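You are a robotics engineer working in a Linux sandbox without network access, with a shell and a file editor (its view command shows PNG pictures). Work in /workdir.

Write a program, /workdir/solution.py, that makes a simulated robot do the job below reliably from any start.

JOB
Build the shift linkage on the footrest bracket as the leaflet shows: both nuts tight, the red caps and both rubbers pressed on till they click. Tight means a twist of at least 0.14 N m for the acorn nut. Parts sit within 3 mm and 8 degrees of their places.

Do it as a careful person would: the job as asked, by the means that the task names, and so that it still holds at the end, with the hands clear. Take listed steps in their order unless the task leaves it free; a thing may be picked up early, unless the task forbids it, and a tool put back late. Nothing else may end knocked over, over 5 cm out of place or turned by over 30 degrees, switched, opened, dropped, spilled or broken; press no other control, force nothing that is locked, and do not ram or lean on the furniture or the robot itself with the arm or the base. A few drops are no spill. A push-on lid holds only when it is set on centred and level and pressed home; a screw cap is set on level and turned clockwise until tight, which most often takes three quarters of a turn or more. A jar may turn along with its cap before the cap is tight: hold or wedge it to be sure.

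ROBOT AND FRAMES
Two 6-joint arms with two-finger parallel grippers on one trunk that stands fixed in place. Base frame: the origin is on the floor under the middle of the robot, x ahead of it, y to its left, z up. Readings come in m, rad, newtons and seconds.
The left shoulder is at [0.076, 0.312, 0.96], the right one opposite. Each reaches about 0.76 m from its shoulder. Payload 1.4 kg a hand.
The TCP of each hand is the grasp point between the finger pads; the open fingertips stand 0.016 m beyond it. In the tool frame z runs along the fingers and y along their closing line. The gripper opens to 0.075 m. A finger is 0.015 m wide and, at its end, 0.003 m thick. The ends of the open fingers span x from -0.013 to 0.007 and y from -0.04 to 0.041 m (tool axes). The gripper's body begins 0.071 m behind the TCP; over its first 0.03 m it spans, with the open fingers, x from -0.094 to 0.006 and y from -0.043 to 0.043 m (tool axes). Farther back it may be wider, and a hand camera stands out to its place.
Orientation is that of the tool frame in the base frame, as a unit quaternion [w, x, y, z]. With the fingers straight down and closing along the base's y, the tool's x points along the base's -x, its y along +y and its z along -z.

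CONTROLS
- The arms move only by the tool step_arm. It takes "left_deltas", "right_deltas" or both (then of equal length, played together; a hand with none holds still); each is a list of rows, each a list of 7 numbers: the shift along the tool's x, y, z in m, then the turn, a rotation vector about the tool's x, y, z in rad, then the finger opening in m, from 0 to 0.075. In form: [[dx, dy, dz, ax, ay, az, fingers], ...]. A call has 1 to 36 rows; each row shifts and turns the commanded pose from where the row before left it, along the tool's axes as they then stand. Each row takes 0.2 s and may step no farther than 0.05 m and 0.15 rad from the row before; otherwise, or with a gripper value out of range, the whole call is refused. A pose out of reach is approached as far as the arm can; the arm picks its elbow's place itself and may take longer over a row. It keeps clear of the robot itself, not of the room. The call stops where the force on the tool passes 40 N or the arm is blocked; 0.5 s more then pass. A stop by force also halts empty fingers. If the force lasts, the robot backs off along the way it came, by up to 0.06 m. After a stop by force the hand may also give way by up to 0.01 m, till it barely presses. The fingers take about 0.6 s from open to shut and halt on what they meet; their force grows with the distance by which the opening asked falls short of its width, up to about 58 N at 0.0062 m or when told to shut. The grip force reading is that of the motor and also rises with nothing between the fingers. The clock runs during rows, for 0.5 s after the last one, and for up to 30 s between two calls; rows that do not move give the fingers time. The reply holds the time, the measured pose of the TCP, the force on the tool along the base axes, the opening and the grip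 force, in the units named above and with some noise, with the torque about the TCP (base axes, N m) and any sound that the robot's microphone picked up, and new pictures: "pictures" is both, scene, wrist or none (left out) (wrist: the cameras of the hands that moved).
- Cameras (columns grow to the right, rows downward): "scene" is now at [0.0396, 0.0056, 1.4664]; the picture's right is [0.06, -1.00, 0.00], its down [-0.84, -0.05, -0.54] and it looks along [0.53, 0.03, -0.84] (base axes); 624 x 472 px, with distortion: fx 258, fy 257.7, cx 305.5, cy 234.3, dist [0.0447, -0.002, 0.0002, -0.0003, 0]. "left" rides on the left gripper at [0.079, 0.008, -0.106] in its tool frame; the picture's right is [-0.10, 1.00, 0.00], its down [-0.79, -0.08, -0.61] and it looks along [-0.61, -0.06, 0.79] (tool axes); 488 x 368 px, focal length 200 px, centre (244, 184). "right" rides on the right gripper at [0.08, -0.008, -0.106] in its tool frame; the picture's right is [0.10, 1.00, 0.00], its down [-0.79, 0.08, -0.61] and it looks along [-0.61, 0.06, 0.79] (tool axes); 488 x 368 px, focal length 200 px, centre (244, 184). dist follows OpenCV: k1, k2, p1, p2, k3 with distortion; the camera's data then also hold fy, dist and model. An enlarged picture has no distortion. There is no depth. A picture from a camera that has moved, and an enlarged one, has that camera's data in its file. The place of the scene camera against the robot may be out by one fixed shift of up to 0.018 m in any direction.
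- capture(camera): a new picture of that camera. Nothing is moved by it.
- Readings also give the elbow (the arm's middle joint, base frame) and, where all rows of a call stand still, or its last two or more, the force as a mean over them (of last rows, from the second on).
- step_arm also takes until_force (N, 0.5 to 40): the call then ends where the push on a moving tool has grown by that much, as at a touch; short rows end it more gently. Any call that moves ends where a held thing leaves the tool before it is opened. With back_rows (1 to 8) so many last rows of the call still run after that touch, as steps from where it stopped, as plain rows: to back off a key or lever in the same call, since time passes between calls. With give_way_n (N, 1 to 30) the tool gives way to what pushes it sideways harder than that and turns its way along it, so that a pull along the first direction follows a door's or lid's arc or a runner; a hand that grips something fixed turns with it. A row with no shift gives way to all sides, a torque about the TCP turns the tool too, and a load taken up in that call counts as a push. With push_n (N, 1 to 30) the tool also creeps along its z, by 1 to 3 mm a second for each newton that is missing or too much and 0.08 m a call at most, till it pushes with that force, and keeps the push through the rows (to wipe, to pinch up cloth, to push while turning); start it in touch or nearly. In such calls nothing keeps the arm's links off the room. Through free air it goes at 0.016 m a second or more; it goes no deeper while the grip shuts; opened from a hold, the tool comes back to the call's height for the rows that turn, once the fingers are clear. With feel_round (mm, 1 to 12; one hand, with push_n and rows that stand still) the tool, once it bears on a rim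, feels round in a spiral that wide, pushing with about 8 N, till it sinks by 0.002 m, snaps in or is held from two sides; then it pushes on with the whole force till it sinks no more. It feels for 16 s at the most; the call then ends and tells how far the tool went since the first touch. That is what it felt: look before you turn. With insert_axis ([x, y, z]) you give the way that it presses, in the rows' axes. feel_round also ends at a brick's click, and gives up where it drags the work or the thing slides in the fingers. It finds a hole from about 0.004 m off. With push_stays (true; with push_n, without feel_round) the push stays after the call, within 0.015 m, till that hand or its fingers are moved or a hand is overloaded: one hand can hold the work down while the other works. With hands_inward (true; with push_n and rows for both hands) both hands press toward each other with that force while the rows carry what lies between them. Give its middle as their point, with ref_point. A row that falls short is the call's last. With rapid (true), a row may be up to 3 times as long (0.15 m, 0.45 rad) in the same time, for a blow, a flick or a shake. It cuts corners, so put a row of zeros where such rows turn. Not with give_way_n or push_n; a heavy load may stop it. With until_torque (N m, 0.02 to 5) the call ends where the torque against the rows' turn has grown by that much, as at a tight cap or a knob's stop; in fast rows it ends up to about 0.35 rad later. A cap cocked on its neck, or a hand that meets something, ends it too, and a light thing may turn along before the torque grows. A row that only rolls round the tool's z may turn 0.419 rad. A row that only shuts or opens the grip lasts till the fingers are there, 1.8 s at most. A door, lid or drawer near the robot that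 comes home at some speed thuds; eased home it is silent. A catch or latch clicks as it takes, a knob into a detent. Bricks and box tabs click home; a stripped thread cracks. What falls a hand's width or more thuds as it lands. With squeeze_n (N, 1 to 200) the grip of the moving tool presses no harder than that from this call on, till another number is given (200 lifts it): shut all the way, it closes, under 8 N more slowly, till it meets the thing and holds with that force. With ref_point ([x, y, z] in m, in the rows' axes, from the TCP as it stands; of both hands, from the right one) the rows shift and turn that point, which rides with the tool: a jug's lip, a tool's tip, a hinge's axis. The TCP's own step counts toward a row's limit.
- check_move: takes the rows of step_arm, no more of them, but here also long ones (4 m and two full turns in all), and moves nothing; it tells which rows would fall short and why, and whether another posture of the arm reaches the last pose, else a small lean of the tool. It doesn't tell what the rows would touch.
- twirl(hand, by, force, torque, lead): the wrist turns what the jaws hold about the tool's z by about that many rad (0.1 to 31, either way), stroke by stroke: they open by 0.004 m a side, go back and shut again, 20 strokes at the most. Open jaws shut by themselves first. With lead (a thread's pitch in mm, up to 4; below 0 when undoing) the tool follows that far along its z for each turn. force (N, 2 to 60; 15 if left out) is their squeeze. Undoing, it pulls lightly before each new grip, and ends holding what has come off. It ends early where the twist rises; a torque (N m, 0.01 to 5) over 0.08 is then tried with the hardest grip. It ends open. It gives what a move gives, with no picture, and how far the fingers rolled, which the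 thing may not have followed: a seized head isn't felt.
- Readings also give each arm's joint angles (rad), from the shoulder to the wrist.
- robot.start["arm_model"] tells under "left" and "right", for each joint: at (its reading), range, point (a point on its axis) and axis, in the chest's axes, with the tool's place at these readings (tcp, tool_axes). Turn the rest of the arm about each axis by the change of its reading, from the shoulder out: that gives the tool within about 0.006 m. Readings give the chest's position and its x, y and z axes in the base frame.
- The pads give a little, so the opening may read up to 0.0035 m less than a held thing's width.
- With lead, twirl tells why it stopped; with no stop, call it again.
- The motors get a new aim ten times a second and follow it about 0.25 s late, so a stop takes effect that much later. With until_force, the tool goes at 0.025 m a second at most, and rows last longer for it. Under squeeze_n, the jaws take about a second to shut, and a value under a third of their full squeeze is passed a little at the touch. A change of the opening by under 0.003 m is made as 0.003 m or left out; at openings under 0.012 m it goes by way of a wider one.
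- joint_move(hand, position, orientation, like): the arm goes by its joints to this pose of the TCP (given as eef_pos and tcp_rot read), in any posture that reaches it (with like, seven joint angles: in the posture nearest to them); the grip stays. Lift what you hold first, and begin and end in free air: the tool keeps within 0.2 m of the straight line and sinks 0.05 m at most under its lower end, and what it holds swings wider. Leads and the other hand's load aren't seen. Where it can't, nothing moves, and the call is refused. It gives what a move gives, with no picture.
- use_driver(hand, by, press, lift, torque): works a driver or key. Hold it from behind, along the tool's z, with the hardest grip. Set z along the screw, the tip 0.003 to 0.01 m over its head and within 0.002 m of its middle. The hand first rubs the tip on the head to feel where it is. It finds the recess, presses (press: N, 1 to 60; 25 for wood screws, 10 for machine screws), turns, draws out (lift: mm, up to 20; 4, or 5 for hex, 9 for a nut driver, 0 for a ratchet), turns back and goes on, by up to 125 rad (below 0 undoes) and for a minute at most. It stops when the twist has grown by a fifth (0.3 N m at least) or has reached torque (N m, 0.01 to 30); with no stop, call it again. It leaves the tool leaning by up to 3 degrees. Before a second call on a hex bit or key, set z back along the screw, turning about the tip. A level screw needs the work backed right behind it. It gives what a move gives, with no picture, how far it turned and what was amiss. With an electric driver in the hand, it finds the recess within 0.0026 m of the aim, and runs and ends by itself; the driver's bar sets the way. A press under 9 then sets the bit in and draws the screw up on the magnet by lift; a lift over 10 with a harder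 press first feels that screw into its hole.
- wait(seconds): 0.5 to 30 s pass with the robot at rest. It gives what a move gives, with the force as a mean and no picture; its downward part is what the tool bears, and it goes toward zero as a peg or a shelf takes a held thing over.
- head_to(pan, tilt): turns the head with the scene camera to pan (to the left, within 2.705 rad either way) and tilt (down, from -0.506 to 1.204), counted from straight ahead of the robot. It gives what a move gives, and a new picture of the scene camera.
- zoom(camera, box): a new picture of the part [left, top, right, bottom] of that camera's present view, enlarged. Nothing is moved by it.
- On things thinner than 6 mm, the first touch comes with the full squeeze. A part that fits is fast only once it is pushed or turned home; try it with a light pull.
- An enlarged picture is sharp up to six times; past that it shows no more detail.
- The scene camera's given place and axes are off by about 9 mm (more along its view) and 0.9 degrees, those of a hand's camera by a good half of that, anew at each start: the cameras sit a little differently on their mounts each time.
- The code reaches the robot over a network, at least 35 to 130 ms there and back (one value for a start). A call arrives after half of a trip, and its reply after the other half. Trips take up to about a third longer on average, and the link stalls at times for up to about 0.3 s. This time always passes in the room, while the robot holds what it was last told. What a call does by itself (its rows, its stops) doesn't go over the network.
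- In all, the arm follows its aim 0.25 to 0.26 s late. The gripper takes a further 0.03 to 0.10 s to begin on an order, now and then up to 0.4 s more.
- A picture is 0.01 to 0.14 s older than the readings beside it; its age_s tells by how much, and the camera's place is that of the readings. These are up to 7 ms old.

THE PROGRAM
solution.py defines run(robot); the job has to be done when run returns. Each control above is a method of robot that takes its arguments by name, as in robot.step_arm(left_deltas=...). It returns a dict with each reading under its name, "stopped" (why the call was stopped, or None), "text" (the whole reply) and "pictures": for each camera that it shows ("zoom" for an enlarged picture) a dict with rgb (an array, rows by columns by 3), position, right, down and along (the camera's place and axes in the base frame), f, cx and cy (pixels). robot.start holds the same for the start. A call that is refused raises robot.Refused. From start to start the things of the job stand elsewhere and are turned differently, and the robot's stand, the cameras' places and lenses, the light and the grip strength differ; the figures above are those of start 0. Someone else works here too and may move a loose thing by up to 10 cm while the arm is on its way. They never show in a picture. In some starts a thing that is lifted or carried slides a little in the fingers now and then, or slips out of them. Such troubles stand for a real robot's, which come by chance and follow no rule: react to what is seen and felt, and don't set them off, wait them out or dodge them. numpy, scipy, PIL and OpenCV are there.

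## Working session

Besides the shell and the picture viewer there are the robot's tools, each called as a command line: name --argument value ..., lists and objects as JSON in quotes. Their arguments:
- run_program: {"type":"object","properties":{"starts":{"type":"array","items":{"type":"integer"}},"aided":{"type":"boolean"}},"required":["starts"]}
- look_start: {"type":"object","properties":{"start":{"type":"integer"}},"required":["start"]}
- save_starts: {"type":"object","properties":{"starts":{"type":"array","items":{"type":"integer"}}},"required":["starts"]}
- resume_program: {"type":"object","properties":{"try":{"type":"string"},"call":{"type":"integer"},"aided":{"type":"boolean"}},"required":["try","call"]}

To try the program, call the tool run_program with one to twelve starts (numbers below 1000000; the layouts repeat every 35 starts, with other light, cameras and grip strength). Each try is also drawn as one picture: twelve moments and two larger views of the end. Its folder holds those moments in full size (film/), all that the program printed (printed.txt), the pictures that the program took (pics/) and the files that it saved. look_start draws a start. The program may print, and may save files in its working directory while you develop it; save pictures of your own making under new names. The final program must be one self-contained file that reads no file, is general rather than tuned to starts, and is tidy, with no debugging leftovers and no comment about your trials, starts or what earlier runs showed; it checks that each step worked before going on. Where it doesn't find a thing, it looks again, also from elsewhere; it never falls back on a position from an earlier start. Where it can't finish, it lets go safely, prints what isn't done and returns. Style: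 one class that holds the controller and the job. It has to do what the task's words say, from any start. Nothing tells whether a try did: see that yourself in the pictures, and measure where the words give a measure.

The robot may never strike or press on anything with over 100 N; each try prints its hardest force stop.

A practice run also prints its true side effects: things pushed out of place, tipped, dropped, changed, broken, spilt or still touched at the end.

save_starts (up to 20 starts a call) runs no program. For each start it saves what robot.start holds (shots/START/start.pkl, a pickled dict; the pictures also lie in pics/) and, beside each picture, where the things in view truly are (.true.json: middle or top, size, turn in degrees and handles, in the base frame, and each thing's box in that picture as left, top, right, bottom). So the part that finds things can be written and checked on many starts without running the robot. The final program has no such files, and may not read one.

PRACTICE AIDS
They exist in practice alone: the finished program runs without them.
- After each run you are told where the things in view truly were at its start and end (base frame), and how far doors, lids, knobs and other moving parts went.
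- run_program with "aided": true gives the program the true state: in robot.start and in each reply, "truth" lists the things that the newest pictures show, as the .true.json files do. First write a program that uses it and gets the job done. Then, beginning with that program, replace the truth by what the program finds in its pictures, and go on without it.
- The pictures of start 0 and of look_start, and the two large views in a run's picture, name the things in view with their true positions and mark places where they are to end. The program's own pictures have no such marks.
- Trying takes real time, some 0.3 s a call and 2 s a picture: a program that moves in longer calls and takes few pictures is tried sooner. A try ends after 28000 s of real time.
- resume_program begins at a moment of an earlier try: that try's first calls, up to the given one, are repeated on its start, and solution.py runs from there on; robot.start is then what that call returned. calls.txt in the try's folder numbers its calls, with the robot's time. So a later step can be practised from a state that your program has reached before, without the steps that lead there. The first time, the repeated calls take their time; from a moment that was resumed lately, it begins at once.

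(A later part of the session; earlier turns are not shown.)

```bash
cd /workdir; cat src/i_*
```

```text
class Fitter:
    """Drives the robot through the job."""

    def __init__(self, robot):
        self.robot = robot
        self.readings, self.clicks, self.swings = {}, 0, 0
        chest = np.array(robot.start["chest position"])
        self.arms = [make_arm(hand, make_chain(robot.start["arm_model"][hand], chest)) for hand in HANDS]
        self.head = self.clutter = self.maps = self.first_scene = None
        self.loose, self.built, self.missed, self.troubled = [], {}, [], set()
        self.take_in(robot.start)

    # ------------------------------------------------------------ talking to the robot

    def call(self, name, **arguments):
        try:
            reply = getattr(self.robot, name)(**arguments)
        except self.robot.Refused as refusal:
            raise RuntimeError(f"the robot refused: {refusal}") from refusal
        self.take_in(reply)
        return reply

    def take_in(self, reply):
        self.readings.update(reply)
        self.clicks += len(re.findall(r"heard:.*(?:snap|click)", reply["text"]))
        for arm in self.arms:
            q = backward(arm.chain, self.read_pose(arm))
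            note_motion(arm, q if np.isfinite(q).all() else np.delete(self.reading(arm, "joint angles"), 2))

    def reading(self, arm, name):
        return np.array(self.readings[f"{arm.hand}_{name}"])

    def width(self, arm):
        return 1000 * float(self.reading(arm, "width"))

    def read_pose(self, arm):
        R = Rotation.from_quat(np.roll(self.reading(arm, "tcp_rot"), -1)).as_matrix()
        return pose(self.reading(arm, "eef_pos") * 1000, R)

    def picture(self, camera):
        return make_view(self.call("capture", camera=camera)["pictures"][camera])

    def zoom(self, camera, view, pixel, factor):
        half = view.size / 2 / factor
        middle = np.clip(pixel, half, view.size - half)
        return make_view(self.call("zoom", camera=camera, box=[*map(float, middle - half), *map(float, middle + half)])
                         ["pictures"]["zoom"])

    # ------------------------------------------------------------ moving

    def follow(self, arm, path, **options):
        """Plays a path of joint readings as steps of the tool; returns why it was stopped, or None."""
        if not np.isfinite(path).all():
            raise RuntimeError(f"the {arm.hand} arm cannot reach that far")
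        start, poses = arm.q, forward(arm.chain, refined(arm, path + arm.strain))[0]
        steps = inv(poses[:-1]) @ poses[1:]
        rows = np.c_[steps[:, :3, 3] / 1000, rotvec(steps[:, :3, :3]),
                     np.full(len(steps), 0 if arm.held else arm.opening / 1000)]
        reached = True
        for first in range(0, len(rows), 36):
            reply = self.call("step_arm", **{f"{arm.hand}_deltas": rows[first:first + 36].tolist()}, **options)
            if arm.held and self.width(arm) < arm.held.width / 2:
                lost, arm.held, arm.opening, arm.strain = arm.held, None, 0, np.zeros(6)
                raise RuntimeError(f"the {lost.kind} has slipped out of the fingers")
            if reply["stopped"]:
                arm.strain = np.zeros(6)
                return reply["stopped"]
            reached &= "out of reach" not in reply["text"]
        arm.strain = (arm.strain + (path[-1] - path[0]) - (arm.q - start)) * reached
        return None

    def move(self, arm, goal, spacing=10, push=0, point=(0, 0, 0)):
        """Goes straight to a pose, and presses down at a point of the tool by push newtons more."""
        path = path_toward(arm, goal, spacing)
        if len(path) > 1:
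            self.follow(arm, path + np.linspace(0, strain_for(arm, push, point), len(path)))

    def go_toward(self, arm, goal, **options):
        """Goes straight toward a pose as far as the arm reaches."""
        path = path_toward(arm, goal, 5)
        if len(path) > 1:
            self.follow(arm, path, **options)

    def back_off(self, arm, distance):
        self.go_toward(arm, drawn_back(true_pose(arm), distance))

    def stand(self, arm, rows=1, **options):
        return self.follow(arm, np.tile(arm.q, (rows + 1, 1)), **options)

    def relax(self, arm):
        """Takes back what the joints' aims have run ahead while the tool was held up."""
        self.follow(arm, np.linspace(arm.q, arm.q - arm.strain, 4))

    def travel(self, arm, goal):
        arm.strain = np.zeros(6)
        stop = self.follow(arm, route(arm, self.maps, goal))
        arm.strain = np.zeros(6)
        if stop or np.linalg.norm(gap(true_pose(arm), goal)[:3]) > 40:
            raise RuntimeError(f"the {arm.hand} arm was stopped on its way: {stop or 'out of reach'}")

    def park(self, arm):
        if abs(arm.q - arm.parked).max() > 0.1:
            self.travel(arm, true_pose(arm, arm.parked))

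    def open_hand(self, arm, opening):
        arm.held, arm.opening = None, opening
        self.stand(arm, 2)

    def settle(self, arm, goal, tolerance):
        """Corrects by the joint readings until the tool is near a goal; True if it was there already.

        A tool that is held up from below is not pressed on.
        """
        for count in range(6):
            error = gap(true_pose(arm), goal)
            if aim_depth(arm) > 10:
                error[2] = max(error[2], 0)
            if (abs(error) < np.repeat(tolerance, (2, 1, 3))).all():
                return count == 0
            self.move(arm, nudged(true_pose(arm), error * np.where(abs(error) > np.repeat((3, 0.02), 3), 1, GAINS)))
        return False

    def guide(self, arm, aim, tolerance, part=None):
        """Corrects and looks until the tool is where aim() wants it."""
        for _ in range(4):
            if self.settle(arm, aim(), tolerance):
                return
            self.look(arm, part)

    # ------------------------------------------------------------ seeing

    def find_station(self):
        """Finds the station with the head camera and tells the arms where they stand."""
        for arm in self.arms:
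            self.follow(arm, np.array([arm.q, arm.parked]))
        for pan in (0.15, -0.25, 0.55):
            wide = make_view(self.call("head_to", pan=pan, tilt=0.98)["pictures"]["scene"])
            view = self.zoom("scene", wide, wide.centre, 465 / wide.f)
            station = target(STATION, EYE)
            guesses = [inv(view.pose) @ turn(EZ, pan - 0.15) @ pose([x, y, 744]) @ turn(EZ, yaw + 0.15 - pan)
                       for x, y, yaw in product((400, 480, 560), (-80, 20, 120, 220), (-0.06, 0, 0.06))]
            self.head, _ = find_carrier([view], inv(guesses[16]), spread(200, 0.3), EYE, [station], (), guesses, 45, 2)
            if station.score > 0.3:
                self.head_views()
                work = view.pose @ inv(self.head)
                for arm in self.arms:
                    arm.base = pose(self.head[:3, 3]) @ turn(EZ, -heading(work)) @ pose(-view.pose[:3, 3])
                return
        raise RuntimeError("the bracket is not in sight")

    def close_views(self, name, wide, camera, focal_length):
        return [self.zoom(name, wide, project(wide, apply(inv(camera), spot)), focal_length / wide.f)
                for spot in product((-70, 130), (-290, 0, 290), (0,))]

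    def head_views(self):
        wide = self.picture("scene")
        views = [self.zoom("scene", wide, wide.centre, 465 / wide.f), *self.close_views("scene", wide, self.head, 1400)]
        self.head, _ = match(views, self.head, spread(20, 0.03), EYE, [target(STATION, EYE)],
                             reaches=(20, 15, 11, 8, 5, 3, 2))
        return views

    def survey(self):
        """Finds the loose parts with the head camera, first where they were last seen."""
        for arm in self.arms:
            self.park(arm)
        scene = overview(self.head_views(), self.head)
        self.clutter, self.first_scene = clutter_map(scene), self.first_scene or scene
        for name, count in (("lever", 120), ("shift arm", 1)):
            if name in self.built:
                find_heading(scene, self.built[name], count, self.built.values())
        perched = [make_part(kind, pose(spot), KINDS[kind].ways[0]) for kind, spot in PERCHES.items()]
        known, self.loose, rivals = self.loose + perched, [], []
        for part in known:
            if part.kind in self.unseen() and (part.way.lying or not part.way.fallen):
                before = part.merit
                rate(part, scene, scene.tints.get(part.kind, scene.tints["any"]))
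                if part.merit > max(before - 0.25, 0.7):
                    (rivals if part.kind in self.troubled and KINDS[part.kind].tumbles else self.loose).append(part)
        for kind in self.unseen():
            self.seek(scene, kind, rivals, novelty(scene, self.first_scene))
        self.update_maps()

    def unseen(self):
        """The kinds of the parts that are neither built in nor found."""
        kinds = [step.kind for step in STEPS if step.name not in self.built]
        for part in self.loose:
            kinds.remove(part.kind)
        return sorted(kinds, key=SEARCH_ORDER.index)

    def seek(self, scene, kind, rivals, new):
        """Adds the likeliest part of a kind. After trouble with that kind, it may lie anyhow and on anything."""
        troubled, others = kind in self.troubled, [*self.loose, *self.built.values()]
        tint = free_tint(scene, kind, others, new * troubled)
        parts = candidates(scene.plan, tint, kind, KINDS[kind].ways, 9)
        for way in KINDS[kind].tumbles if troubled else ():
            parts += candidates(scene.plan, tint * (grown(cv2.medianBlur(new, 5), 12) > 0.25), kind, [way], 6)
        ground = terrain(others) if troubled else None
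        for part in parts:
            rate(part, scene, tint, ground)
        rivals = [part for part in rivals if part.kind == kind
                  and all(np.linalg.norm(middle_of(part) - middle_of(other)) > 12 for other in self.loose)]
        best = max(rivals + parts, default=None, key=lambda part: part.merit - 0.3 * self.misses(part.pose))
        if best and best.merit > (0.7 if troubled else 0.8):
            if best.way.fallen:
                best.way = fallen_way(KINDS[kind], best.pose)
            self.loose.append(best)

    def stances(self, arm, choices):
        """The tool poses, given for the left hand, that an arm can take on its own side."""
        T = np.array([pose(np.multiply(spot, [1, arm.side, 1])) @ downward(yaw * arm.side, lean)
                      for spot, yaw, lean in choices])
        return T[np.isfinite(stance_cost(arm, self.maps, T, 75, 0))]

    def find(self, kind):
        """The loose parts of a kind; where the head sees none, the hands look from over the tray."""
        self.survey()
        for arm in self.arms:
            for T in self.stances(arm, LOOKOUTS):
                if not any(part.kind == kind for part in self.loose):
                    arm.opening = 75
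                    self.travel(arm, T)
                    self.look(arm, close=False)
                    wide, camera = self.picture(arm.hand), true_pose(arm) @ arm.mount
                    scene = overview([wide, *self.close_views(arm.hand, wide, camera, 500)], camera)
                    self.seek(scene, kind, [], np.zeros_like(scene.tints["any"]))
                    self.update_maps()
            self.park(arm)
        return [part for part in self.loose if part.kind == kind]

    def update_maps(self, without=None):
        parts = [part for part in [*self.loose, *self.built.values()] if part is not without]
        self.maps = height_maps([(STATION, EYE)] + [(part.shape, part.pose) for part in parts], self.clutter)

    def calibrate(self, arm):
        """Finds the hand camera on its tool, and the arm's faults from views of the station."""
        self.open_hand(arm, 75)
        wide = self.picture(arm.hand)
        nominal = pose([79.5, 7.8 * arm.side, -106.2], (inv(self.read_pose(arm)) @ wide.pose)[:3, :3])
        view = self.zoom(arm.hand, wide, (244, 230), 2.2)
        arm.mount = find_mount(view, self.width(arm), nominal)
        seen = 0
        for T in self.stances(arm, CALIBRATION_STANCES):
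            self.travel(arm, T)
            seen += self.look(arm, close=False) > 0.35
        self.park(arm)
        if seen < 2:
            raise RuntimeError(f"the {arm.hand} hand's camera does not find the bracket")

    def close_up(self, arm, wide, point):
        return self.zoom(arm.hand, wide, project(wide, apply(inv(arm.mount), point)), 2.6)

    def look(self, arm, part=None, close=True):
        """Updates the poses of the tool, of what it holds, of what is built and of one loose part.

        Parts that are marked as astray are searched for. Returns the station's score.
        """
        views = [self.picture(arm.hand)]
        T, screens = true_pose(arm), hand_screens(self.width(arm))
        things = list(self.built.values())
        if arm.held:
            arm.held.shape = shape_in_grip(arm.held, self.width(arm))
            things.append(arm.held)
        station = target(STATION, EYE)
        targets = [station] + [target(p.shape, p.pose, p.doubt, riding=p is arm.held) for p in things]
        start = find_tool(views[0], T, pose_doubt(arm), arm.mount, targets, screens)
        if station.score < 0.75 * arm.score:
            note_jolt(arm)
            start = find_tool(views[0], T, pose_doubt(arm), arm.mount, targets, screens)
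        arm.score, doubt = station.score, pose_doubt(arm)
        if part:
            screens += [(other.shape, inv(start) @ other.pose, 0.15) for other in self.loose
                        if other is not part and np.linalg.norm(gap(other.pose, part.pose)[:3]) < 130]
            camera = start @ arm.mount
            covers = moved(screens, inv(arm.mount)) + [(STATION, inv(camera), 0.15)]
            things.append(part)
            targets.append(follow_part(views[0], camera, part, covers))
        if close:
            focus = mouth(part, inv(start)) if part else mouth(arm.held, EYE) if arm.held else [0, 0, 18]
            views.append(self.close_up(arm, views[0], focus))
        T, information = match(views, T, doubt, arm.mount, targets, screens, (4, 3, 2, 2), start)
        if arm.held and arm.held.kind == "rod" and arm.held.doubt is None:
            arm.held.astray = hinge_doubt(arm.held)
        elif arm.held:
            expected = max(0.8 * arm.held.score, 0 if arm.held.doubt is None else 0.4)
            if targets[len(self.built) + 1].score < expected:
                arm.held.astray = slide_doubt(arm.held)
        lost = [(thing, found) for thing, found in zip(things, targets[1:]) if thing.astray is not None]
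        for thing, found in lost:
            refit(views, T, arm.mount, found, targets, screens, thing.astray)
            thing.astray, thing.pose = None, found.pose
        if lost:
            T, information = match(views, true_pose(arm), doubt, arm.mount, targets, screens, (3, 2, 2), T)
        if station.score > 0.3:
            note_sighting(arm, T, information)
< truncated lines 295-442 >
...k)
            slack -= farther
            slide = sight * (0 if KINDS[part.kind].soft else farther)
            part.pose, part.grip = pose((slide - offset) @ R) @ part.pose, pose(slide @ R) @ part.grip
            self.relax(arm)
            self.move(arm, self.holder(arm, part, track(height + 6), free))
            part.doubt = HELD_DOUBT
            note_jolt(arm)
            self.look(arm)
        part.trust = -0.5
        raise RuntimeError(f"the {part.kind} does not go on")

    def swing(self, arm, axis, angle, **options):
        """Sets the fingers, then turns the tool about an upright axis through a point."""
        angles = np.r_[0, np.linspace(0, angle, int(abs(angle) / 0.105) + 2)]
        spins = pose(axis) @ turn(EZ, angles) @ pose(-axis)
        return self.follow(arm, joints_for(arm, spins @ true_pose(arm)), **options)

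    def twist(self, arm):
        """The wrist's torque against a clockwise turn."""
        return -self.reading(arm, "torque") @ self.read_pose(arm)[:3, 2]

    def catch_thread(self, arm, step, force):
        """Turns the nut by one stroke under a push; True if it then stands a light pull."""
        seat = self.seat(step)
        self.feed(arm, arm.held, partial(raised, seat), 0, True, 2.5, (1, force))
        if self.height_over(arm, arm.held, seat) > step.entry + 2.5:
            return False
        self.swing(arm, seat[:3, 3], -STROKE)
        self.relax(arm)
        before = self.height_over(arm, arm.held, seat)
        self.move(arm, true_pose(arm), push=-6, point=arm.held.pose[:3, 3])
        caught = self.height_over(arm, arm.held, seat) < before + 3
        if caught:
            self.relax(arm)
        else:
            arm.strain = np.zeros(6)
            self.swing(arm, seat[:3, 3], STROKE)
        return caught

    def tighten(self, arm, axis, idle):
        """Turns on by small steps; True once the nut has twice borne well over the twist that is asked for."""
        firm = 0
        for _ in range(10):
            self.swing(arm, axis, -0.03, squeeze_n=45)
            self.stand(arm, 2)
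            firm += self.twist(arm) - idle > 1.5 * TIGHT
            if firm == 2:
                return True
        return False

    def screw_down(self, arm, seat):
        """Turns the held nut, which has caught its thread, down stroke by stroke; True once it is tight.

        The fingertips follow the nut down, and stay clear of what it is screwed against.
        """
        nut, axis, T = arm.held, seat[:3, 3], true_pose(arm)
        lowest = pose(axis) @ turn(EZ, STROKE) @ pose(R=T[:3, :3]) @ pose([7 * T[2, 0] - 0.5, 0, -16])
        arm.held, idle, on_flats, tight = None, [], True, False
        for count in range(60):
            start = raised(lowest, max(12.5 - count / 4, 5.5))
            arm.opening, arm.strain = nut.width + 11, np.zeros(6)
            self.swing(arm, axis, gap(true_pose(arm), start)[5])
            if count % 4 == 0 or not on_flats:
                self.look(arm)
            self.settle(arm, start, (1.8, 1.8, 0.03))
            arm.opening = 0
            stop = self.swing(arm, axis, -STROKE, until_torque=TIGHT, squeeze_n=20)
            on_flats = self.width(arm) > nut.width - 1.7
            if on_flats and not stop:
                idle.append(self.twist(arm))
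            elif on_flats and self.tighten(arm, axis, np.median(idle or [0.05])):
                tight = True
                break
        arm.held, arm.strain = nut, np.zeros(6)
        return tight

    def lever_error(self):
        """The turn that would set the lever parallel to the shift arm, so that the rod fits on their pins."""
        return wrap(heading(self.built["shift arm"].pose) - heading(self.built["lever"].pose))

    def straighten_lever(self):
        """Takes the lever by its hub and swings it toward where the rod fits."""
        lever, kind = self.built["lever"], KINDS["lever"]
        goal = lever.pose @ turn(EZ, np.clip(self.lever_error(), -0.6, 0.6))
        self.update_maps(without=lever)
        plan = transfers(self.arms, self.maps, kind, kind.ways[0], lever.pose[None], goal[None], 1, 45).get((0, 0))
        self.update_maps()
        if not plan:
            raise RuntimeError("no hand can swing the lever")
        arm = plan.arm
        arm.opening = plan.opening
        self.travel(arm, drawn_back(plan.pick, 45))
        lever.astray = LEVER_ASTRAY
        self.look(arm)
        for distance, tolerance in ((15, (2, 3, 0.015)), (0, (1.2, 1, 0.012))):
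            self.guide(arm, partial(drawn_back, plan.pick, distance), tolerance)
        arm.opening = 0
        self.stand(arm, 3, squeeze_n=kind.squeeze)
        for _ in range(4):
            lever.astray = LEVER_ASTRAY
            self.look(arm)
            angle = wrap(heading(goal) - heading(lever.pose))
            if abs(angle) < 0.7 * DEG:
                break
            self.swing(arm, lever.pose[:3, 3], angle)
            lever.pose = goal
        self.relax(arm)
        self.open_hand(arm, plan.opening)
        self.back_off(arm, 45)

    def hook_on(self, arm, step, flip):
        """Lowers the rod aslant onto the lever's pin, and then its other eye onto the shift arm's pin."""
        def pin(part, height):
            return np.r_[apply(part.pose, [-CRANK, 0, 0])[:2], 42 + height]

        def first(height):
            return rod_pose(pin(lever, height), pin(crank, height + 11)) @ turn(EZ, flip)

        def second(height):
            return rod_pose(pin(crank, height), pin(lever, min(height, hooked))) @ turn(EZ, flip + np.pi)

        def enter(force):
            return self.feed(arm, rod, track, bottom, False, 2.5, (1, force + 2))

        rod, lever, crank, hooked = arm.held, self.built["lever"], self.built["shift arm"], 9.5
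        for track, end, bottom in ((first, 70, hooked), (second, -70, step.entry - 3.5)):
            rod.lead = apply(turn(EZ, -flip), end * EY)
            self.tap_on(arm, track, step.entry - 0.5, enter, False)
        rod.lead = np.zeros(3)
        self.feed(arm, rod, second, 1, False, 4, (2, 10))
        lever.astray = LEVER_ASTRAY
        self.look(arm)
        if self.height_over(arm, rod, second(0)) > 5 or abs(heading(lever.pose)) > 8 * DEG:
            raise RuntimeError("an eye of the rod has missed its pin")
        return second(0)

    def press_home(self, step):
        """Presses a part that stands on its stud with the shut fingertips until it clicks.

        One that is seen down on its seat after bearing the full push twice is home as well.
        """
        part = self.built[step.name]
        seat, length = self.seat(step), part.shape.points[:, 2].max()
        height = part.pose[2, 3] - seat[2, 3]
        self.update_maps(without=part)
        arm, T = plan_press(self.arms, self.maps, apply(seat, length * EZ), height + 20)
        self.update_maps()
        arm.opening = 0
        self.travel(arm, raised(T, height + 20))
        self.look(arm)
        under, track = make_part(part.kind, inv(T) @ seat), partial(self.seat, step)
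        self.line_up(arm, under, track, height + 5, True)
        slid_off = self.feed(arm, under, track, -8, True, 5, (4, 36))
        part.fast = self.clicks > 0
        reached = 0 if part.fast else under.landing[2]
        part.pose = raised(aligned(part.pose, track(), True), max(reached, 0))
        self.update_maps()
        self.relax(arm)
        self.go_toward(arm, raised(true_pose(arm), 30))
        self.inspect(arm, step, track())
        if part.fast:
            return
        if reached < -2.5 and part.score < 0.2:
            del self.built[step.name]
            raise RuntimeError("it is not on its stud")
        part.presses += not slid_off and reached < 1.5
        part.fast = part.presses == 2
        if not part.fast:
            raise RuntimeError("no click was heard")

    def seat(self, step, height=0, flip=0):
        return raised((self.built[step.on].pose if step.on else EYE) @ step.seat @ turn(EZ, flip), height)

    def slide_on(self, arm, step, track, free):
        """Lets the held part enter its stud, then the close fit lower down, and pushes it toward its seat."""
        def enter(force):
            forces = (1, force) if height == step.entry else (3, force + 8)
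            return self.feed(arm, part, track, height - depth, free, 2.5, forces)

        part, depth = arm.held, 8 if KINDS[step.kind].soft else 4
        for height in sorted({step.entry, step.snug}, reverse=True):
            self.tap_on(arm, track, height, enter, free)
        self.feed(arm, part, track, step.short + 1, free, 7, (3, 12 if step.kind in PUSH_FITS else 32))
        if step.kind not in PUSH_FITS and self.height_over(arm, part, track(0)) > step.short + 5:
            raise RuntimeError(f"the {part.kind} sticks on its way down")

    def place(self, step, plan):
        arm, part, free = plan.arm, plan.arm.held, step.turns == ROUND
        flip = heading(inv(self.seat(step)) @ plan.goal)
        flip -= wrap(flip, 2 * np.pi / step.turns)
        track = partial(self.seat, step, flip=flip)
        self.travel(arm, raised(plan.place, step.rise))
        if step.kind == "rod" or step.on == "lever":
            self.built["lever"].astray = LEVER_ASTRAY
        if step.kind == "cap":
            self.built[step.on].doubt = SWIVEL_DOUBT
        self.look(arm)
        self.clicks, fast = 0, True
        if step.kind == "rod":
            self.leave(arm, step, self.hook_on(arm, step, flip), fast)
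            return
        if step.kind == "nut":
            self.tap_on(arm, track, step.entry, partial(self.catch_thread, arm, step), free)
            fast = self.screw_down(arm, track(0))
        else:
            self.slide_on(arm, step, track, free)
            fast = step.kind not in PUSH_FITS or self.clicks > 0
        self.leave(arm, step, aligned(true_pose(arm) @ part.pose, track(0), free), fast)

    def leave(self, arm, step, seat, fast):
        """Lets go of a part that is on its stud, and looks whether it has stayed there."""
        height = 0 if fast else max(0, self.height_over(arm, arm.held, seat))
        part = self.built[step.name] = make_part(step.kind, raised(seat, height))
        part.fast = fast
        self.update_maps()
        self.let_go(arm, 40)
        if step.name == "pivot nut":
            lever = self.built["lever"]
            lever.pose, lever.doubt = STEPS[1].seat @ turn(EZ, heading(lever.pose)), SWIVEL_DOUBT
        part.doubt = LOOSE_LEVER_DOUBT if step.kind == "lever" else None
        self.inspect(arm, step, seat)
        if part.score < 0.2 and step.kind not in PUSH_FITS:
            del self.built[step.name]
            raise RuntimeError("it is not on its stud")

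    def inspect(self, arm, step, seat):
        """Looks how a part stands on its stud."""
        part = self.built[step.name]
        part.astray = spread((0.3, 0.3, 0.7 if part.fast else 3), (0.03, 0.03, 0.05))
        self.look(arm)
        if step.kind != "lever":
            height = 0 if part.fast else max(0, part.pose[2, 3] - seat[2, 3])
            part.pose = raised(aligned(part.pose, seat, True), height)
        self.update_maps()

    def make_room(self, part):
        """For a part that no grip brings to its place: a neighbour, and the plan for setting that aside."""
        def distance(other):
            return np.linalg.norm(apply(other.pose, other.shape.points) - middle_of(part), axis=1).min()

        for other in sorted(self.loose, key=distance):
            if other is not part and other.kind not in PERCHES and not other.way.fallen and distance(other) < 55:
                self.update_maps(without=other)
                plan = plan_aside(self.arms, self.maps, other, part)
                if plan:
                    return other, plan
        self.give_up(part, part.pose)
        raise RuntimeError(f"no grip brings the {part.kind} to its place")

    def transfer(self, step):
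        """Takes a loose part to its seat, or to a place from where a new grip gets it there."""
        parts, seat = self.find(step.kind), self.seat(step)
        if not parts:
            raise RuntimeError(f"no {step.kind} is in sight")
        if step.kind == "rod" and abs(self.lever_error()) > 2.5 * DEG and self.swings < 5:
            self.swings += 1
            self.straighten_lever()
            return
        part = min(parts, key=lambda part: (self.misses(part.pose), np.linalg.norm(part.pose[:2, 3] - seat[:2, 3])))
        self.update_maps(without=part)
        plan = plan_step(self.arms, self.maps, part, step, seat)
        if not plan:
            part, plan = self.make_room(part)
        arm = plan.arm
        try:
            self.pick(part, plan)
            if plan.way is None:
                self.place(step, plan)
            else:
                self.set_down(arm, plan.goal, plan.way)
        except RuntimeError as trouble:
            if not arm.held:
                raise
            self.report(step, trouble)
            shun(part.way, inv(arm.held.grip))
            self.relax(arm)
            self.go_toward(arm, raised(true_pose(arm), 25))
            self.set_down(arm, plan.pick @ arm.held.grip, part.way)

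    def report(self, step, trouble):
        print(f"{step.name}: {trouble}")
        self.troubled.add(step.kind)

    def done(self, step):
        return step.name in self.built and self.built[step.name].fast

    def carry_out(self, step):
        for _ in range(TRIES):
            try:
                self.clear_hands()
                if step.name not in self.built:
                    self.transfer(step)
                elif step.kind in PUSH_FITS:
                    self.press_home(step)
            except RuntimeError as trouble:
                self.report(step, trouble)
            if self.done(step):
                return
        raise RuntimeError(f"the {step.name} is given up")

    def clear_hands(self):
        """Lowers what a hand still holds till it bears on something, lets go and parks both arms."""
        for arm in self.arms:
            if arm.held:
                lowest = apply(true_pose(arm) @ arm.held.pose, arm.held.shape.points)[:, 2].min()
                self.go_toward(arm, raised(true_pose(arm), -max(lowest, 1)), until_force=12)
                self.let_go(arm, 40)
            self.park(arm)

    def prepare(self):
        self.find_station()
        self.survey()
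        for arm in self.arms:
            self.calibrate(arm)

    def build(self):
        self.prepare()
        for step in STEPS:
            self.carry_out(step)

    def work(self):
        for stage in (self.build, self.clear_hands):
            try:
                stage()
            except RuntimeError as trouble:
                print(trouble)
        missing = [step.name for step in STEPS if not self.done(step)]
        print("Not done: " + ", ".join(missing) if missing else "The shift linkage is built.")


def run(robot):
    Fitter(robot).work()
```

```bash
cd /workdir; sed -n 293,445p src/i_ctrl.py
```

```text
        if station.score > 0.3:
            note_sighting(arm, T, information)
        for thing, found in zip(things, targets[1:]):
            thing.score = found.score
            if found.score > 0.3 and found.doubt is not None:
                thing.pose = found.pose
                if thing is part:
                    thing.pose = true_pose(arm) @ inv(T) @ found.pose
                elif thing is arm.held:
                    thing.pose = along_sight(thing, found.pose, arm.mount[:3, 3], T[2, :3])
        return station.score

    # ------------------------------------------------------------ handling

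    def check_direction(self, arm, part):
        """Makes sure, from close by, which end of a lying part is the open one."""
        T, before = true_pose(arm), part.pose
        view = self.close_up(arm, self.picture(arm.hand), apply(inv(T) @ part.pose, part.shape.points.mean(0)))
        part.trust += 0.1
        right_way_round(part, view, T @ arm.mount, moved(hand_screens(self.width(arm)), inv(arm.mount)))
        if part.pose[:3, 2] @ before[:3, 2] < 0:
            part.trust = 1.0
            self.missed.append(before)
            raise RuntimeError(f"the {part.kind} lies the other way round")

    def approach(self, arm, part, grip):
        """Brings the open fingers round a loose part, and sees to it that it is still there."""
        part.surveyed, part.score = part.pose, 0.0
        self.travel(arm, drawn_back(part.pose @ grip, 45))
        self.look(arm, part)
        if part.way.lying and part.score > 0.3:
            self.check_direction(arm, part)
        found = part.score > 0.3
        for distance, tolerance in ((30, (3, 5, 0.02)), (10, (2, 3, 0.015)), (0, (1.6, 1, 0.012))):
            self.guide(arm, lambda: drawn_back(part.pose @ grip, distance), tolerance, part)
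            found = part.score > (0.15 if found else 0.3)
            if distance and not found or (abs(gap(part.surveyed, part.pose)) > np.repeat((15, 0.3), 3)).any():
                if self.misses(part.surveyed):
                    shun(part.way, grip)
                self.give_up(part, part.surveyed)
                self.back_off(arm, 45 - distance)
                raise RuntimeError(f"the {part.kind} is not where it was seen")
            if np.linalg.norm(gap(true_pose(arm), drawn_back(part.pose @ grip, distance))[:3]) > 12:
                shun(part.way, grip)
                self.back_off(arm, 45 - distance)
                raise RuntimeError(f"the hand does not get to the {part.kind}")

    def misses(self, T):
        """How often a hand has come for a part at this pose in vain."""
        return sum(np.linalg.norm(gap(T, other)[:3]) < 10 and T[:3, 2] @ other[:3, 2] > 0.7 for other in self.missed)

    def forget(self, part):
        self.loose = [other for other in self.loose if other is not part]

    def give_up(self, part, T):
        """Forgets a part that could not be taken at T, so that it is searched for afresh."""
        self.forget(part)
        self.missed.append(T)

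    def pick(self, part, plan):
        arm, grip = plan.arm, inv(part.pose) @ plan.pick
        arm.opening = plan.opening
        self.update_maps()
        self.approach(arm, part, grip)
        arm.opening = 0
        self.stand(arm, 3, squeeze_n=KINDS[part.kind].squeeze)
        if abs(self.width(arm) - plan.width + 1) > 4:
            shun(part.way, grip)
            self.forget(part)
            self.open_hand(arm, max(plan.opening, self.width(arm) + 6))
            self.back_off(arm, 45)
            raise RuntimeError(f"the fingers did not shut on the {part.kind}")
        before = part.pose
        self.look(arm, part)
        seen = inv(true_pose(arm)) @ (part.pose if np.linalg.norm(gap(before, part.pose)[:3]) < 4.5 else before)
        spin = turn(EZ, heading(grip @ seen) * (KINDS[part.kind].symmetry == 1))
        offset = (seen[:3, 3] - inv(grip)[:3, 3]) * [1, 0, 1]
        held = arm.held = make_part(part.kind, pose(offset) @ inv(grip) @ spin, part.way)
        held.grip, held.doubt, held.width, held.trust = held.pose, HELD_DOUBT, plan.width, part.trust
        arm.opening = self.width(arm)
        self.forget(part)
        self.update_maps()
        self.go_toward(arm, raised(true_pose(arm), 25))
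        held.astray = slide_doubt(held) if KINDS[part.kind].symmetry == 1 else None
        self.look(arm)

    def holder(self, arm, part, goal, free=False):
        """The tool pose that brings a part which rides with the tool to a goal."""
        return aligned(true_pose(arm) @ part.pose, goal, free) @ inv(part.pose)

    def offset_from(self, arm, part, goal):
        return apply(true_pose(arm) @ part.pose, part.lead) - apply(goal, part.lead)

    def height_over(self, arm, part, goal):
        return self.offset_from(arm, part, goal)[2]

    def let_go(self, arm, rise):
        self.relax(arm)
        self.open_hand(arm, arm.held.width + 9)
        self.back_off(arm, rise)

    def set_down(self, arm, goal, way):
        part, free = arm.held, KINDS[arm.held.kind].symmetry == ROUND
        self.travel(arm, raised(goal, 30) @ inv(part.grip))
        self.look(arm)
        for height, tolerance in ((10, (3, 3, 0.015)), (0, (3, 0.8, 0.012))):
            self.guide(arm, lambda: self.holder(arm, part, raised(goal, height), free), tolerance)
        self.loose.append(make_part(part.kind, goal, way))
        self.loose[-1].trust = part.trust
        self.let_go(arm, 45)
        self.update_maps()

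    def line_up(self, arm, part, track, height, free=False):
        """Brings a part onto its track, which gives its pose for each height over its seat."""
        self.guide(arm, lambda: self.holder(arm, part, track(height), free), (1, 1.5, 0.01))

    def feed(self, arm, part, track, bottom, free, stride, forces):
        """Lowers a part along its track toward a height; False if it is held up.

        Where it is held up, the push grows in steps of forces[0] to forces[1].
        """
        height, force = self.height_over(arm, part, track(0)), 0
        while height > bottom and force < forces[1] and not self.clicks:
            drop, push = (0, forces[0]) if force > 2 else (np.clip(height - bottom + 1, 2, stride), 0)
            here, lower = (self.holder(arm, part, track(level), free) for level in (height, height - drop))
            step = gap(here, lower) + gap(true_pose(arm), here) * GAINS
            self.move(arm, nudged(true_pose(arm), step), 3, push, apply(part.pose, part.lead))
            self.look(arm)
            before, height = height, self.height_over(arm, part, track(0))
            force = max(0, force + push + SPRING * (drop - before + height))
        part.landing = self.offset_from(arm, part, track(0))
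        return height <= bottom or self.clicks > 0

    def tap_on(self, arm, track, height, enter, free):
        """Lines the held part up over a stud's top and lets it enter.

        Where it meets the top instead, the height at which it does so tells its distance from the camera.
        It is then lifted, and aimed against the way in which it has strayed and a little nearer or farther.
        """
        part, strays, slack = arm.held, [np.zeros(3)], np.array([-6.0, 6.0])
        for shift, force in TAPS:
            R = true_pose(arm)[:3, :3]
            sight = unit(R @ (part.pose[:3, 3] - arm.mount[:3, 3]))
            offset = shift * unit(sight * [1, 1, 0]) + np.mean(strays, 0)
            part.pose, part.doubt = pose(offset @ R) @ part.pose, None
            self.line_up(arm, part, track, height + 3.5, free)
            if enter(force):
                return
            strays.append(np.clip(part.landing, -3, 3) * [1, 1, 0])
            farther = np.clip((height - part.landing[2]) * sight[2] / (sight[2] ** 2 + 0.05), *slack)
            slack -= farther
            slide = sight * (0 if KINDS[part.kind].soft else farther)
            part.pose, part.grip = pose((slide - offset) @ R) @ part.pose, pose(slide @ R) @ part.grip
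```

```bash
cd /workdir; cat src/f_arm.py src/g_plan.py src/h_steps.py
```

```text
# ---------------------------------------------------------------- where an arm truly is

# An arm's faults: six joint offsets, six joint sags, and a step each for base, tool and play.
PLAY = np.r_[1.5, 1.5, 1.2, np.full(3, 0.3 * DEG)]
USUAL_FAULTS = np.r_[np.zeros(7), -0.3, -0.6, -0.75, np.zeros(20)] * DEG
FAULT_SPREAD = np.r_[np.array([0.6, 1.2, 1, 2.3, 1.4, 2.3, 0.01, 1, 1, 1, 1, 0.01]) * DEG,
                     12, 12, 12, 0.3 * DEG, 0.3 * DEG, 1.2 * DEG, 1, 1, 1, np.full(3, 0.2 * DEG), PLAY]
STIFFNESS = np.repeat((80e3, 10e3), 3)  # N mm for each rad by which a joint's aim leads its reading


def make_arm(hand, chain):
    side = 1 if hand == "left" else -1
    return Record(hand=hand, side=side, chain=chain, q=chain.at, base=EYE, mount=None, opening=75, held=None,
                  faults=USUAL_FAULTS.copy(), doubt=np.diag(FAULT_SPREAD ** 2), strain=np.zeros(6), score=0.0,
                  parked=backward(chain, pose([230, side * 500, 1000]) @ downward(side * 0.5)))


def joint_errors(arm, q, faults):
    T, J = forward(arm.chain, q)
    weight = apply(T, [-35, 0, -120]) - T[..., :3, 3]
    load = J[..., 2, :] + J[..., 3, :] * weight[..., 1:2] - J[..., 4, :] * weight[..., :1]
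    return faults[..., :6] + faults[..., 6:12] * load / 300


def true_pose(arm, q=None, faults=None):
    q, faults = arm.q if q is None else q, arm.faults if faults is None else faults
    T = forward(arm.chain, q + joint_errors(arm, q, faults))[0]
    return nudged(nudged(arm.base, faults[..., 12:18]) @ T @ nudged(EYE, faults[..., 18:24]), faults[..., 24:])


def joints_for(arm, T):
    """The joint readings at which the tool truly stands at T; NaN where it cannot."""
    base, tool, play = arm.faults[12:].reshape(3, 6)
    q = backward(arm.chain, inv(nudged(arm.base, base)) @ nudged(T, -play) @ inv(nudged(EYE, tool)))
    return q - joint_errors(arm, np.nan_to_num(q), arm.faults)


def load_slopes(arm, point):
    """The joint torques that make the tool push along, and twist about, the work frame's axes at a point."""
    steps = gap(true_pose(arm) @ pose(point), true_pose(arm, arm.q + np.eye(6) * 1e-3) @ pose(point))
    return steps * 1e3


def strain_for(arm, force, point):
    return load_slopes(arm, point)[:, 2] * -force / STIFFNESS


def aim_depth(arm):
    """How far the joints' aims lie below the tool."""
    return true_pose(arm)[2, 3] - true_pose(arm, arm.q + arm.strain)[2, 3]


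def fault_slopes(arm):
    return gap(true_pose(arm), true_pose(arm, faults=arm.faults + np.diag(FAULT_SPREAD) / 100)).T / FAULT_SPREAD * 100


def pose_doubt(arm):
    slopes = fault_slopes(arm)
    return slopes @ arm.doubt @ slopes.T


def note_motion(arm, q):
    """Takes new joint readings; what was known about the play fades as the joints move."""
    travel = abs(q - arm.q).sum()
    if travel > 1e-3:
        keep = np.r_[np.ones(24), np.full(6, 0.96 * np.exp(-travel / 0.8))]
        arm.faults = arm.faults * keep
        arm.doubt = arm.doubt * np.outer(keep, keep) + np.diag((1 - keep ** 2) * FAULT_SPREAD ** 2)
    arm.q = q


def note_jolt(arm):
    """A change of load may have thrown the joints to the other side of their play."""
    arm.doubt[24:, 24:] += np.diag(PLAY ** 2)


def note_sighting(arm, T, information):
    """A Kalman update of the faults by a tool pose that match has found."""
    before = pose_doubt(arm)
    after = np.linalg.inv(np.linalg.inv(before) + information)
    gain = arm.doubt @ fault_slopes(arm).T @ np.linalg.inv(before)
    arm.faults = arm.faults + gain @ gap(true_pose(arm), T)
    arm.faults[24:] += gap(true_pose(arm), T)
    arm.doubt = arm.doubt - gain @ (before - after) @ gain.T


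# ---------------------------------------------------------------- planning

MAP_CORNER, MAP_SIZE = np.array([-260, -600]), np.array([720, 1200])
MARGINS = np.array([2, 4, 7, 12, 18])
GAZE = np.array([-0.61, 0, 0.79])
SIGHT_LINE = np.linspace([80, 0, -106], [0, 0, 12], 15)[4:12]


def height_maps(things, clutter):
    """Heights of everything on the bench, widened by each of the margins."""
    heights = clutter.copy()
    tray = np.round(rectangle(297, 657, (25, 0), 18) - MAP_CORNER).astype(np.int32)
    cv2.fillConvexPoly(heights, tray, 0)
    cv2.polylines(heights, [tray], True, 8, 3)
    tops = [apply(T, s.corners) for shape, T in things for s in shape.solids]
    for corners in tops:
        layer = np.full_like(heights, MAT_LEVEL)
        hull = cv2.convexHull(np.round(corners[:, :2] - MAP_CORNER).astype(np.int32))
        np.maximum(heights, cv2.fillConvexPoly(layer, hull, int(round(corners[:, 2].max()))), out=heights)
    maps = [heights]
    for growth in np.diff(MARGINS, prepend=0):
        maps.append(grown(maps[-1], int(growth)))
    return np.array(maps[1:])


def overhead(maps, points, margins):
    """How high the points are above the maps with the given margin indices."""
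    cells = np.clip(np.round(points[..., :2] - MAP_CORNER).astype(int), 0, MAP_SIZE - 1)
    return points[..., 2] - maps[margins, cells[..., 1], cells[..., 0]]


def posture_cost(arm, q):
    room, elbow = joint_room(arm.chain, q), np.nan_to_num(q[..., 2])
    cost = np.maximum(0, 1 - room / 0.35) ** 2 + 6 * np.maximum(0, 1 - elbow / 1.15) ** 2
    return np.where((room > 0.07) & (elbow > 0.42), cost, np.inf)


def crowding(arm, points):
    """The cost of bringing the hand's points near the robot's trunk and shoulder."""
    x, y, _ = np.moveaxis(apply(inv(arm.base), points), -1, 0)
    distance = np.hypot(x - 30, np.maximum(y * arm.side - 300, 0)).min(-1)
    return (np.maximum(0, 190 - distance) / 15) ** 2


def stance_cost(arm, maps, T, opening, rise, shut=None):
    """The cost of working with the tool at T after coming straight down by rise; inf where it cannot.

    With shut, the fingertips also have to be free to close to that width.
    """
    skyward = np.maximum(0, T[..., 2, :3] @ GAZE - 0.13)
    cost = np.where((abs(T[..., 2, 1]) < 0.7) & (T[..., 2, 2] < 0.05), 18 * skyward ** 2, np.inf)
    for height in (0, rise):
        good = np.isfinite(cost)
        if good.any():
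            cost[good] += posture_cost(arm, joints_for(arm, raised(T[good], height))) / 2
    good = np.flatnonzero(np.isfinite(cost))
    for batch in np.array_split(good, len(good) // 500 + 1):
        tools = T.reshape(-1, 4, 4)[batch]
        placed = apply(tools, hand_points(np.broadcast_to(opening, cost.shape).flat[batch]))
        close = [(overhead(maps, placed, HAND_MARGINS + k) < (3.5 + 2 * k) * HAND_MARGINS).sum(1) for k in range(3)]
        if shut is not None:
            tips = hand_points(np.broadcast_to(shut, cost.shape).flat[batch])[:, HAND_MARGINS == 0]
            close[0] += (overhead(maps, apply(tools, tips), 0) < 0).sum(1)
        blind = (overhead(maps, apply(tools, SIGHT_LINE), 1) < 3).any(1)
        cost.flat[batch] += np.where(close[0], np.inf, 0.1 * np.sqrt(close[1:]).sum(0) + blind + crowding(arm, placed))
    return cost


def best_turns(arm, maps, places, symmetry, grips, widths, gaps, rise, stroke=0):
    """For each place of a part and each grip: the least cost, with its tool pose and opening.

    With a stroke, the hand also has to be free to turn clockwise by that angle.
    """
    costs, tools, size = [], [], 10000 // (symmetry * len(grips)) + 1
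    shut = widths[:, None] if len(gaps) > 1 else None
    for first in range(0, len(places), size):
        T = places[first:first + size, None, None] @ turns(symmetry) @ grips[:, None]
        cost = np.array([stance_cost(arm, maps, T, widths[:, None] + extra, rise, shut) + 0.8 * k
                         for k, extra in enumerate(gaps)])
        if stroke:
            passed = [np.roll(cost, k, -1) for k in range(round(stroke * symmetry / 2 / np.pi) + 1)]
            leaning = np.where(T[..., 2, 2] < -0.85, 7 * (1 + T[..., 2, 2]), np.inf)
            cost = (np.mean(passed, 0) + np.max(passed, 0)) / 2 + leaning
        best = cost.min(0).argmin(-1)[..., None]
        costs.append(np.take_along_axis(cost, best[None], -1)[..., 0])
        tools.append(np.take_along_axis(T, best[..., None, None], 2)[:, :, 0])
    cost = np.concatenate(costs, 1)
    return Record(cost=cost.min(0), opening=widths + np.array(gaps)[cost.argmin(0)], tool=np.concatenate(tools))


def transfers(arms, maps, kind, way, starts, goals, goal_symmetry, rise, stroke=0):
    """The cheapest way to carry a part from each start to each goal in one grip."""
    plans = {}
    for arm in arms:
        pick = best_turns(arm, maps, starts, kind.symmetry, way.grips, way.widths, (15, 8), 45)
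        usable = np.flatnonzero(np.isfinite(pick.cost).any(0))
        if len(usable):
            grips, widths = way.grips[usable], way.widths[usable]
            place = best_turns(arm, maps, goals, goal_symmetry, grips, widths, (8,), rise, stroke)
            cost = (pick.cost + way.costs)[:, None, usable] + place.cost
            for (i, j), k in np.ndenumerate(cost.argmin(-1)):
                if cost[i, j, k] < (plans[i, j].cost if (i, j) in plans else np.inf):
                    first, last = pick.tool[i, usable[k]], place.tool[j, k]
                    plans[i, j] = Record(cost=cost[i, j, k], arm=arm, width=widths[k],
                                         opening=pick.opening[i, usable[k]], pick=first, place=last,
                                         goal=last @ inv(first) @ starts[i])
    return plans


def free_places(maps, kind, T, count):
    """Poses on the tray at which a part can be set down for a new grip, at so many turns of heading."""
    spots = [[x, y, 0] for x, y in product((-85, -20, 50), (-270, -200, -80, 0, 80, 190, 260))]
    places = (pose(spots)[:, None] @ turns(count) @ T).reshape(-1, 4, 4)
    points = apply(places, kind.shape.points[::8]) * [1, 1, 0]
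    return places[(overhead(maps, points, 2) >= 0).all(1)]


def plans_to_seat(arms, maps, part, step, seat):
    """Transfers to the seat, or else to a place from where a new grip gets there."""
    kind, start, goal = KINDS[part.kind], part.pose[None], raised(seat, step.short)[None]
    needs = step.turns, step.rise, STROKE if part.kind == "nut" else 0
    plans = [Record(**vars(plan), way=None, total=plan.cost)
             for plan in transfers(arms, maps, kind, part.way, start, goal, *needs).values()]
    for way in () if plans and plans[0].cost < 3 else kind.ways:
        places = free_places(maps, kind, way.pose, 18 if way.turned else 1)
        onward = transfers(arms, maps, kind, way, places, goal, *needs)
        if onward:
            places, costs = places[[i for i, _ in onward]], [plan.cost for plan in onward.values()]
            for (_, j), plan in transfers(arms, maps, kind, part.way, start, places, kind.symmetry, 30).items():
                plans.append(Record(**vars(plan), way=way, total=plan.cost + costs[j] + 1.5))
    return plans


def plans_to_right(arms, maps, part):
    """Transfers that leave a fallen part on the tray as nearly upright as one grip can."""
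    kind, tilt, goals, costs = KINDS[part.kind], np.arccos(part.way.pose[2, 2]), [], []
    for left, lift in product(np.linspace(0, tilt, int(tilt / 0.25) + 2), (0, 4)):
        T = turn(EY, left - tilt) @ part.way.pose @ pose(-kind.shape.points.mean(0))
        places = free_places(maps, kind, raised(on_ground(kind.shape, T), lift), 12)
        distances = np.linalg.norm(places[:, :2, 3] - part.pose[:2, 3], axis=1)
        for k in np.argsort(distances)[:48]:
            goals.append(places[k])
            costs.append(4 * left + 14 * max(left - 0.55, 0) + 0.3 * lift + distances[k] / 300)
    plans = transfers(arms, maps, kind, part.way, part.pose[None], np.array(goals), 1, 30) if goals else {}
    return [Record(**vars(plan), way=kind.ways[0], total=plan.cost + costs[j]) for (_, j), plan in plans.items()]


def plan_aside(arms, maps, part, crowded):
    """A transfer that takes a part out of the way of a crowded one, or None."""
    kind = KINDS[part.kind]
    places = free_places(maps, kind, part.way.pose, 18 if part.way.turned else 1)
    places = places[np.linalg.norm(places[:, :2, 3] - middle_of(crowded)[:2], axis=1) > 100]
    plans = transfers(arms, maps, kind, part.way, part.pose[None], places, kind.symmetry, 30) if len(places) else {}
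    return min((Record(**vars(plan), way=part.way) for plan in plans.values()), default=None,
               key=lambda plan: plan.cost + np.linalg.norm(plan.goal[:2, 3] - part.pose[:2, 3]) / 300)


def plan_step(arms, maps, part, step, seat):
    plans = plans_to_right(arms, maps, part) if part.way.fallen else plans_to_seat(arms, maps, part, step, seat)
    return min(plans, key=lambda plan: plan.total, default=None)


def shun(way, grip):
    """Makes a grip that has failed, and those like it, a later choice."""
    tips = apply(way.pose @ way.grips, 16 * EZ)[:, 2] - apply(way.pose @ grip, 16 * EZ)[2]
    way.costs = way.costs + (np.linalg.norm(gap(way.grips, grip)[:, 3:], axis=1) < 0.2) + 0.7 * (abs(tips) < 1.3)


def drawn_back(T, distance):
    """A tool pose moved upward at right angles to the fingers' closing line."""
    return pose(distance * unit(EZ - T[2, 1] * T[:3, 1])) @ T


def aligned(T, goal, free):
    """The goal for a part at T; a free part keeps its own turn about its axis."""
    if not free:
        return goal
    normal = np.cross(T[:3, 2], goal[:3, 2])
    return pose(goal[:3, 3], rot(unit(normal) * np.arctan2(np.linalg.norm(normal), T[:3, 2] @ goal[:3, 2])) @ T[:3, :3])


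def rod_pose(eye, other):
    """The rod with its first eye at a point and its second toward another point."""
    along = unit(eye - other)
    across = unit(np.cross(along, EZ))
    return pose(eye - 70 * along, np.transpose([across, along, np.cross(across, along)]))


def plan_press(arms, maps, top, rise):
    """An arm, and its tool's pose with the shut fingertips on a point."""
    yaws, leans = np.meshgrid(np.arange(ROUND) * 2 * np.pi / ROUND, np.arange(0, 41, 10) * DEG)
    tips = np.multiply.outer(np.where(leans > 0, 5, 0.5), EX) + 16 * EZ
    T = (pose(top) @ downward(yaws, leans) @ pose(-tips)).reshape(-1, 4, 4)
    costs = np.array([stance_cost(arm, maps, T, 0, rise) + 4 * (1 + T[:, 2, 2]) for arm in arms])
    if not np.isfinite(costs.min()):
        raise RuntimeError("no hand can get on top of the part")
    hand, best = np.unravel_index(costs.argmin(), costs.shape)
    return arms[hand], T[best]


def line(A, B, spacing=20):
    step = gap(A, B)
    count = int(max(np.linalg.norm(step[:3]) / spacing, np.linalg.norm(step[3:]) / 0.1)) + 2
    return nudged(A, np.outer(np.linspace(0, 1, count), step))


def path_toward(arm, goal, spacing):
    """Joint readings along the straight line to a pose, as far as the joints' ranges allow."""
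    path = joints_for(arm, line(true_pose(arm), goal, spacing))
    room = joint_room(arm.chain, path)
    return path[:np.cumprod(room > np.clip(room[0] - 0.005, -0.5, 0)).sum()]


def joint_line(arm, a, b):
    fine = forward(arm.chain, np.linspace(a, b, 21))[0]
    steps = gap(fine[:-1], fine[1:])
    count = max(np.linalg.norm(steps[:, :3], axis=1).max() / 25, np.linalg.norm(steps[:, 3:], axis=1).max() / 0.11)
    return np.linspace(a, b, int(20 * count) + 2)


def refined(arm, path):
    """The path with stops put in wherever a step would be too long for a row."""
    return np.vstack([path[:1], *(joint_line(arm, a, b)[1:] for a, b in zip(path, path[1:]))])


def route(arm, maps, goal):
    """Joint readings from here to a pose: straight up as far as needed, across, and straight down.

    Where the arm cannot rise far enough, the way across may begin or end close over things.
    """
    points = hand_points(arm.opening)
    if arm.held:
        points = np.vstack([points, apply(arm.held.pose, arm.held.shape.points[::12])])

    def clearances(path):
        tools = true_pose(arm, np.vstack([np.linspace(a, b, 3) for a, b in zip(path, path[1:])]))
        heights = overhead(maps, apply(tools, points), 3).min(1)
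        needed = [heights[end] + 0.6 * np.linalg.norm(tools[:, :3, 3] - tools[end, :3, 3], axis=1) for end in (0, -1)]
        return heights.min() - 14, (heights - np.minimum(np.min(needed, 0), 14)).min()

    def climbs(T):
        paths = [joints_for(arm, line(T, raised(T, height))) for height in (0, 25, 50, 80, 120, 160)]
        return [path for path in paths if joint_room(arm.chain, path).min() > 0.02 and path[:, 2].min() > 0.25]

    pairs = sorted(product(climbs(true_pose(arm)) or [arm.q[None]], climbs(goal)), key=lambda pair: sum(map(len, pair)))
    close_ones = []
    for lift, (up, down) in product((0, 0.25, 0.5), pairs):
        shoulder = np.eye(6)[1] * -lift
        stops = np.array([up[-1], up[-1] + shoulder, down[-1] + shoulder, down[-1]] if lift else [up[-1], down[-1]])
        if np.isfinite(stops).all():
            across = refined(arm, stops)
            path, (spare, eased) = np.vstack([up[:-1], across, down[-2::-1]]), clearances(across)
            if spare > 0:
                return path
            if eased > -12:
                close_ones.append((spare + 5 * eased, path))
    if not close_ones:
        raise RuntimeError(f"the {arm.hand} arm finds no free way")
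    return max(close_ones, key=lambda item: item[0])[1]
# ---------------------------------------------------------------- the job

def make_step(name, kind, on, seat, entry, snug=None, short=0, turns=None):
    """A part that goes down a stud to its seat, which is given in the frame of an earlier step's part.

    The stud stands entry above the seat and fits closely from snug down; the hand lets go short of the seat.
    The part may go on at so many turns of heading.
    """
    return Record(name=name, kind=kind, on=on, seat=pose(seat), entry=entry, snug=snug or entry, short=short,
                  rise=entry - short + 20, turns=turns or KINDS[kind].symmetry)


STEPS = [
    make_step("bushing", "bushing", None, (*PIVOT, 26), 29.8),
    make_step("lever", "lever", None, (*PIVOT, 30), 25.8, snug=12),
    make_step("washer", "washer", None, (*PIVOT, 42), 13.8, short=5),
    make_step("shift arm", "arm", None, (*SHAFT, 26), 29.8, snug=16.7),
    make_step("pivot nut", "nut", None, (*PIVOT, 45), 10.8, turns=ROUND),
    make_step("shaft nut", "nut", None, (*SHAFT, 45), 10.8, turns=ROUND),
    make_step("rod", "rod", "shift arm", (-CRANK, 70, 16), 16.3, turns=1),
    make_step("lever's cap", "cap", "lever", (-CRANK, 0, 20), 8.9),
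    make_step("shift arm's cap", "cap", "shift arm", (-CRANK, 0, 24), 9.4),
    make_step("peg rubber", "peg rubber", None, (*POST, 26), 80.5, short=15),
    make_step("toe rubber", "toe rubber", "lever", (*TOE, 12), 35.6, short=8),
]


PLAN_AREA = (-190, 370, -460, 460)
CALIBRATION_STANCES = [((-70, 110, 170), -0.2, 0.25), ((-90, -40, 110), -0.9, 0.1), ((-100, -60, 100), 0.4, 0.6),
                       ((-10, 230, 150), -1.3, 0.3), ((-70, -30, 170), -0.3, 0.8)]
LOOKOUTS = [((-60, 230, 170), 0, 0), ((30, 210, 170), 0, 0.35)]
TRIES = 14
STROKE = 60 * DEG
TAPS = [(0, 4), (0, 7), (1.2, 5), (-1.2, 5), (0, 12), (2.4, 6), (-2.4, 6)]  # shift of the aim, push in N
TIGHT = 0.14
PUSH_FITS = ("cap", "peg rubber", "toe rubber")
GAINS = np.repeat((0.65, 0.45), 3)
SPRING = 0.5  # N for each mm by which the tool is aimed into what it touches
SEARCH_ORDER = ["cap", "bushing", "lever", "peg rubber", "arm", "rod", "toe rubber", "washer", "nut"]
HELD_DOUBT = spread((1, 0.3, 1), (0.008, 0.03, 0.02))
SLIDE_DOUBT = spread((3, 0.3, 3), (0.02, 0.1, 0.03))
LOOSE_LEVER_DOUBT = spread((0.05, 0.05, 0.2), (0.02, 0.03, 0.04))
SWIVEL_DOUBT = spread(0.01, (0.0001, 0.0001, 0.03))
LEVER_ASTRAY = spread(0, (0, 0, 0.1))
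```

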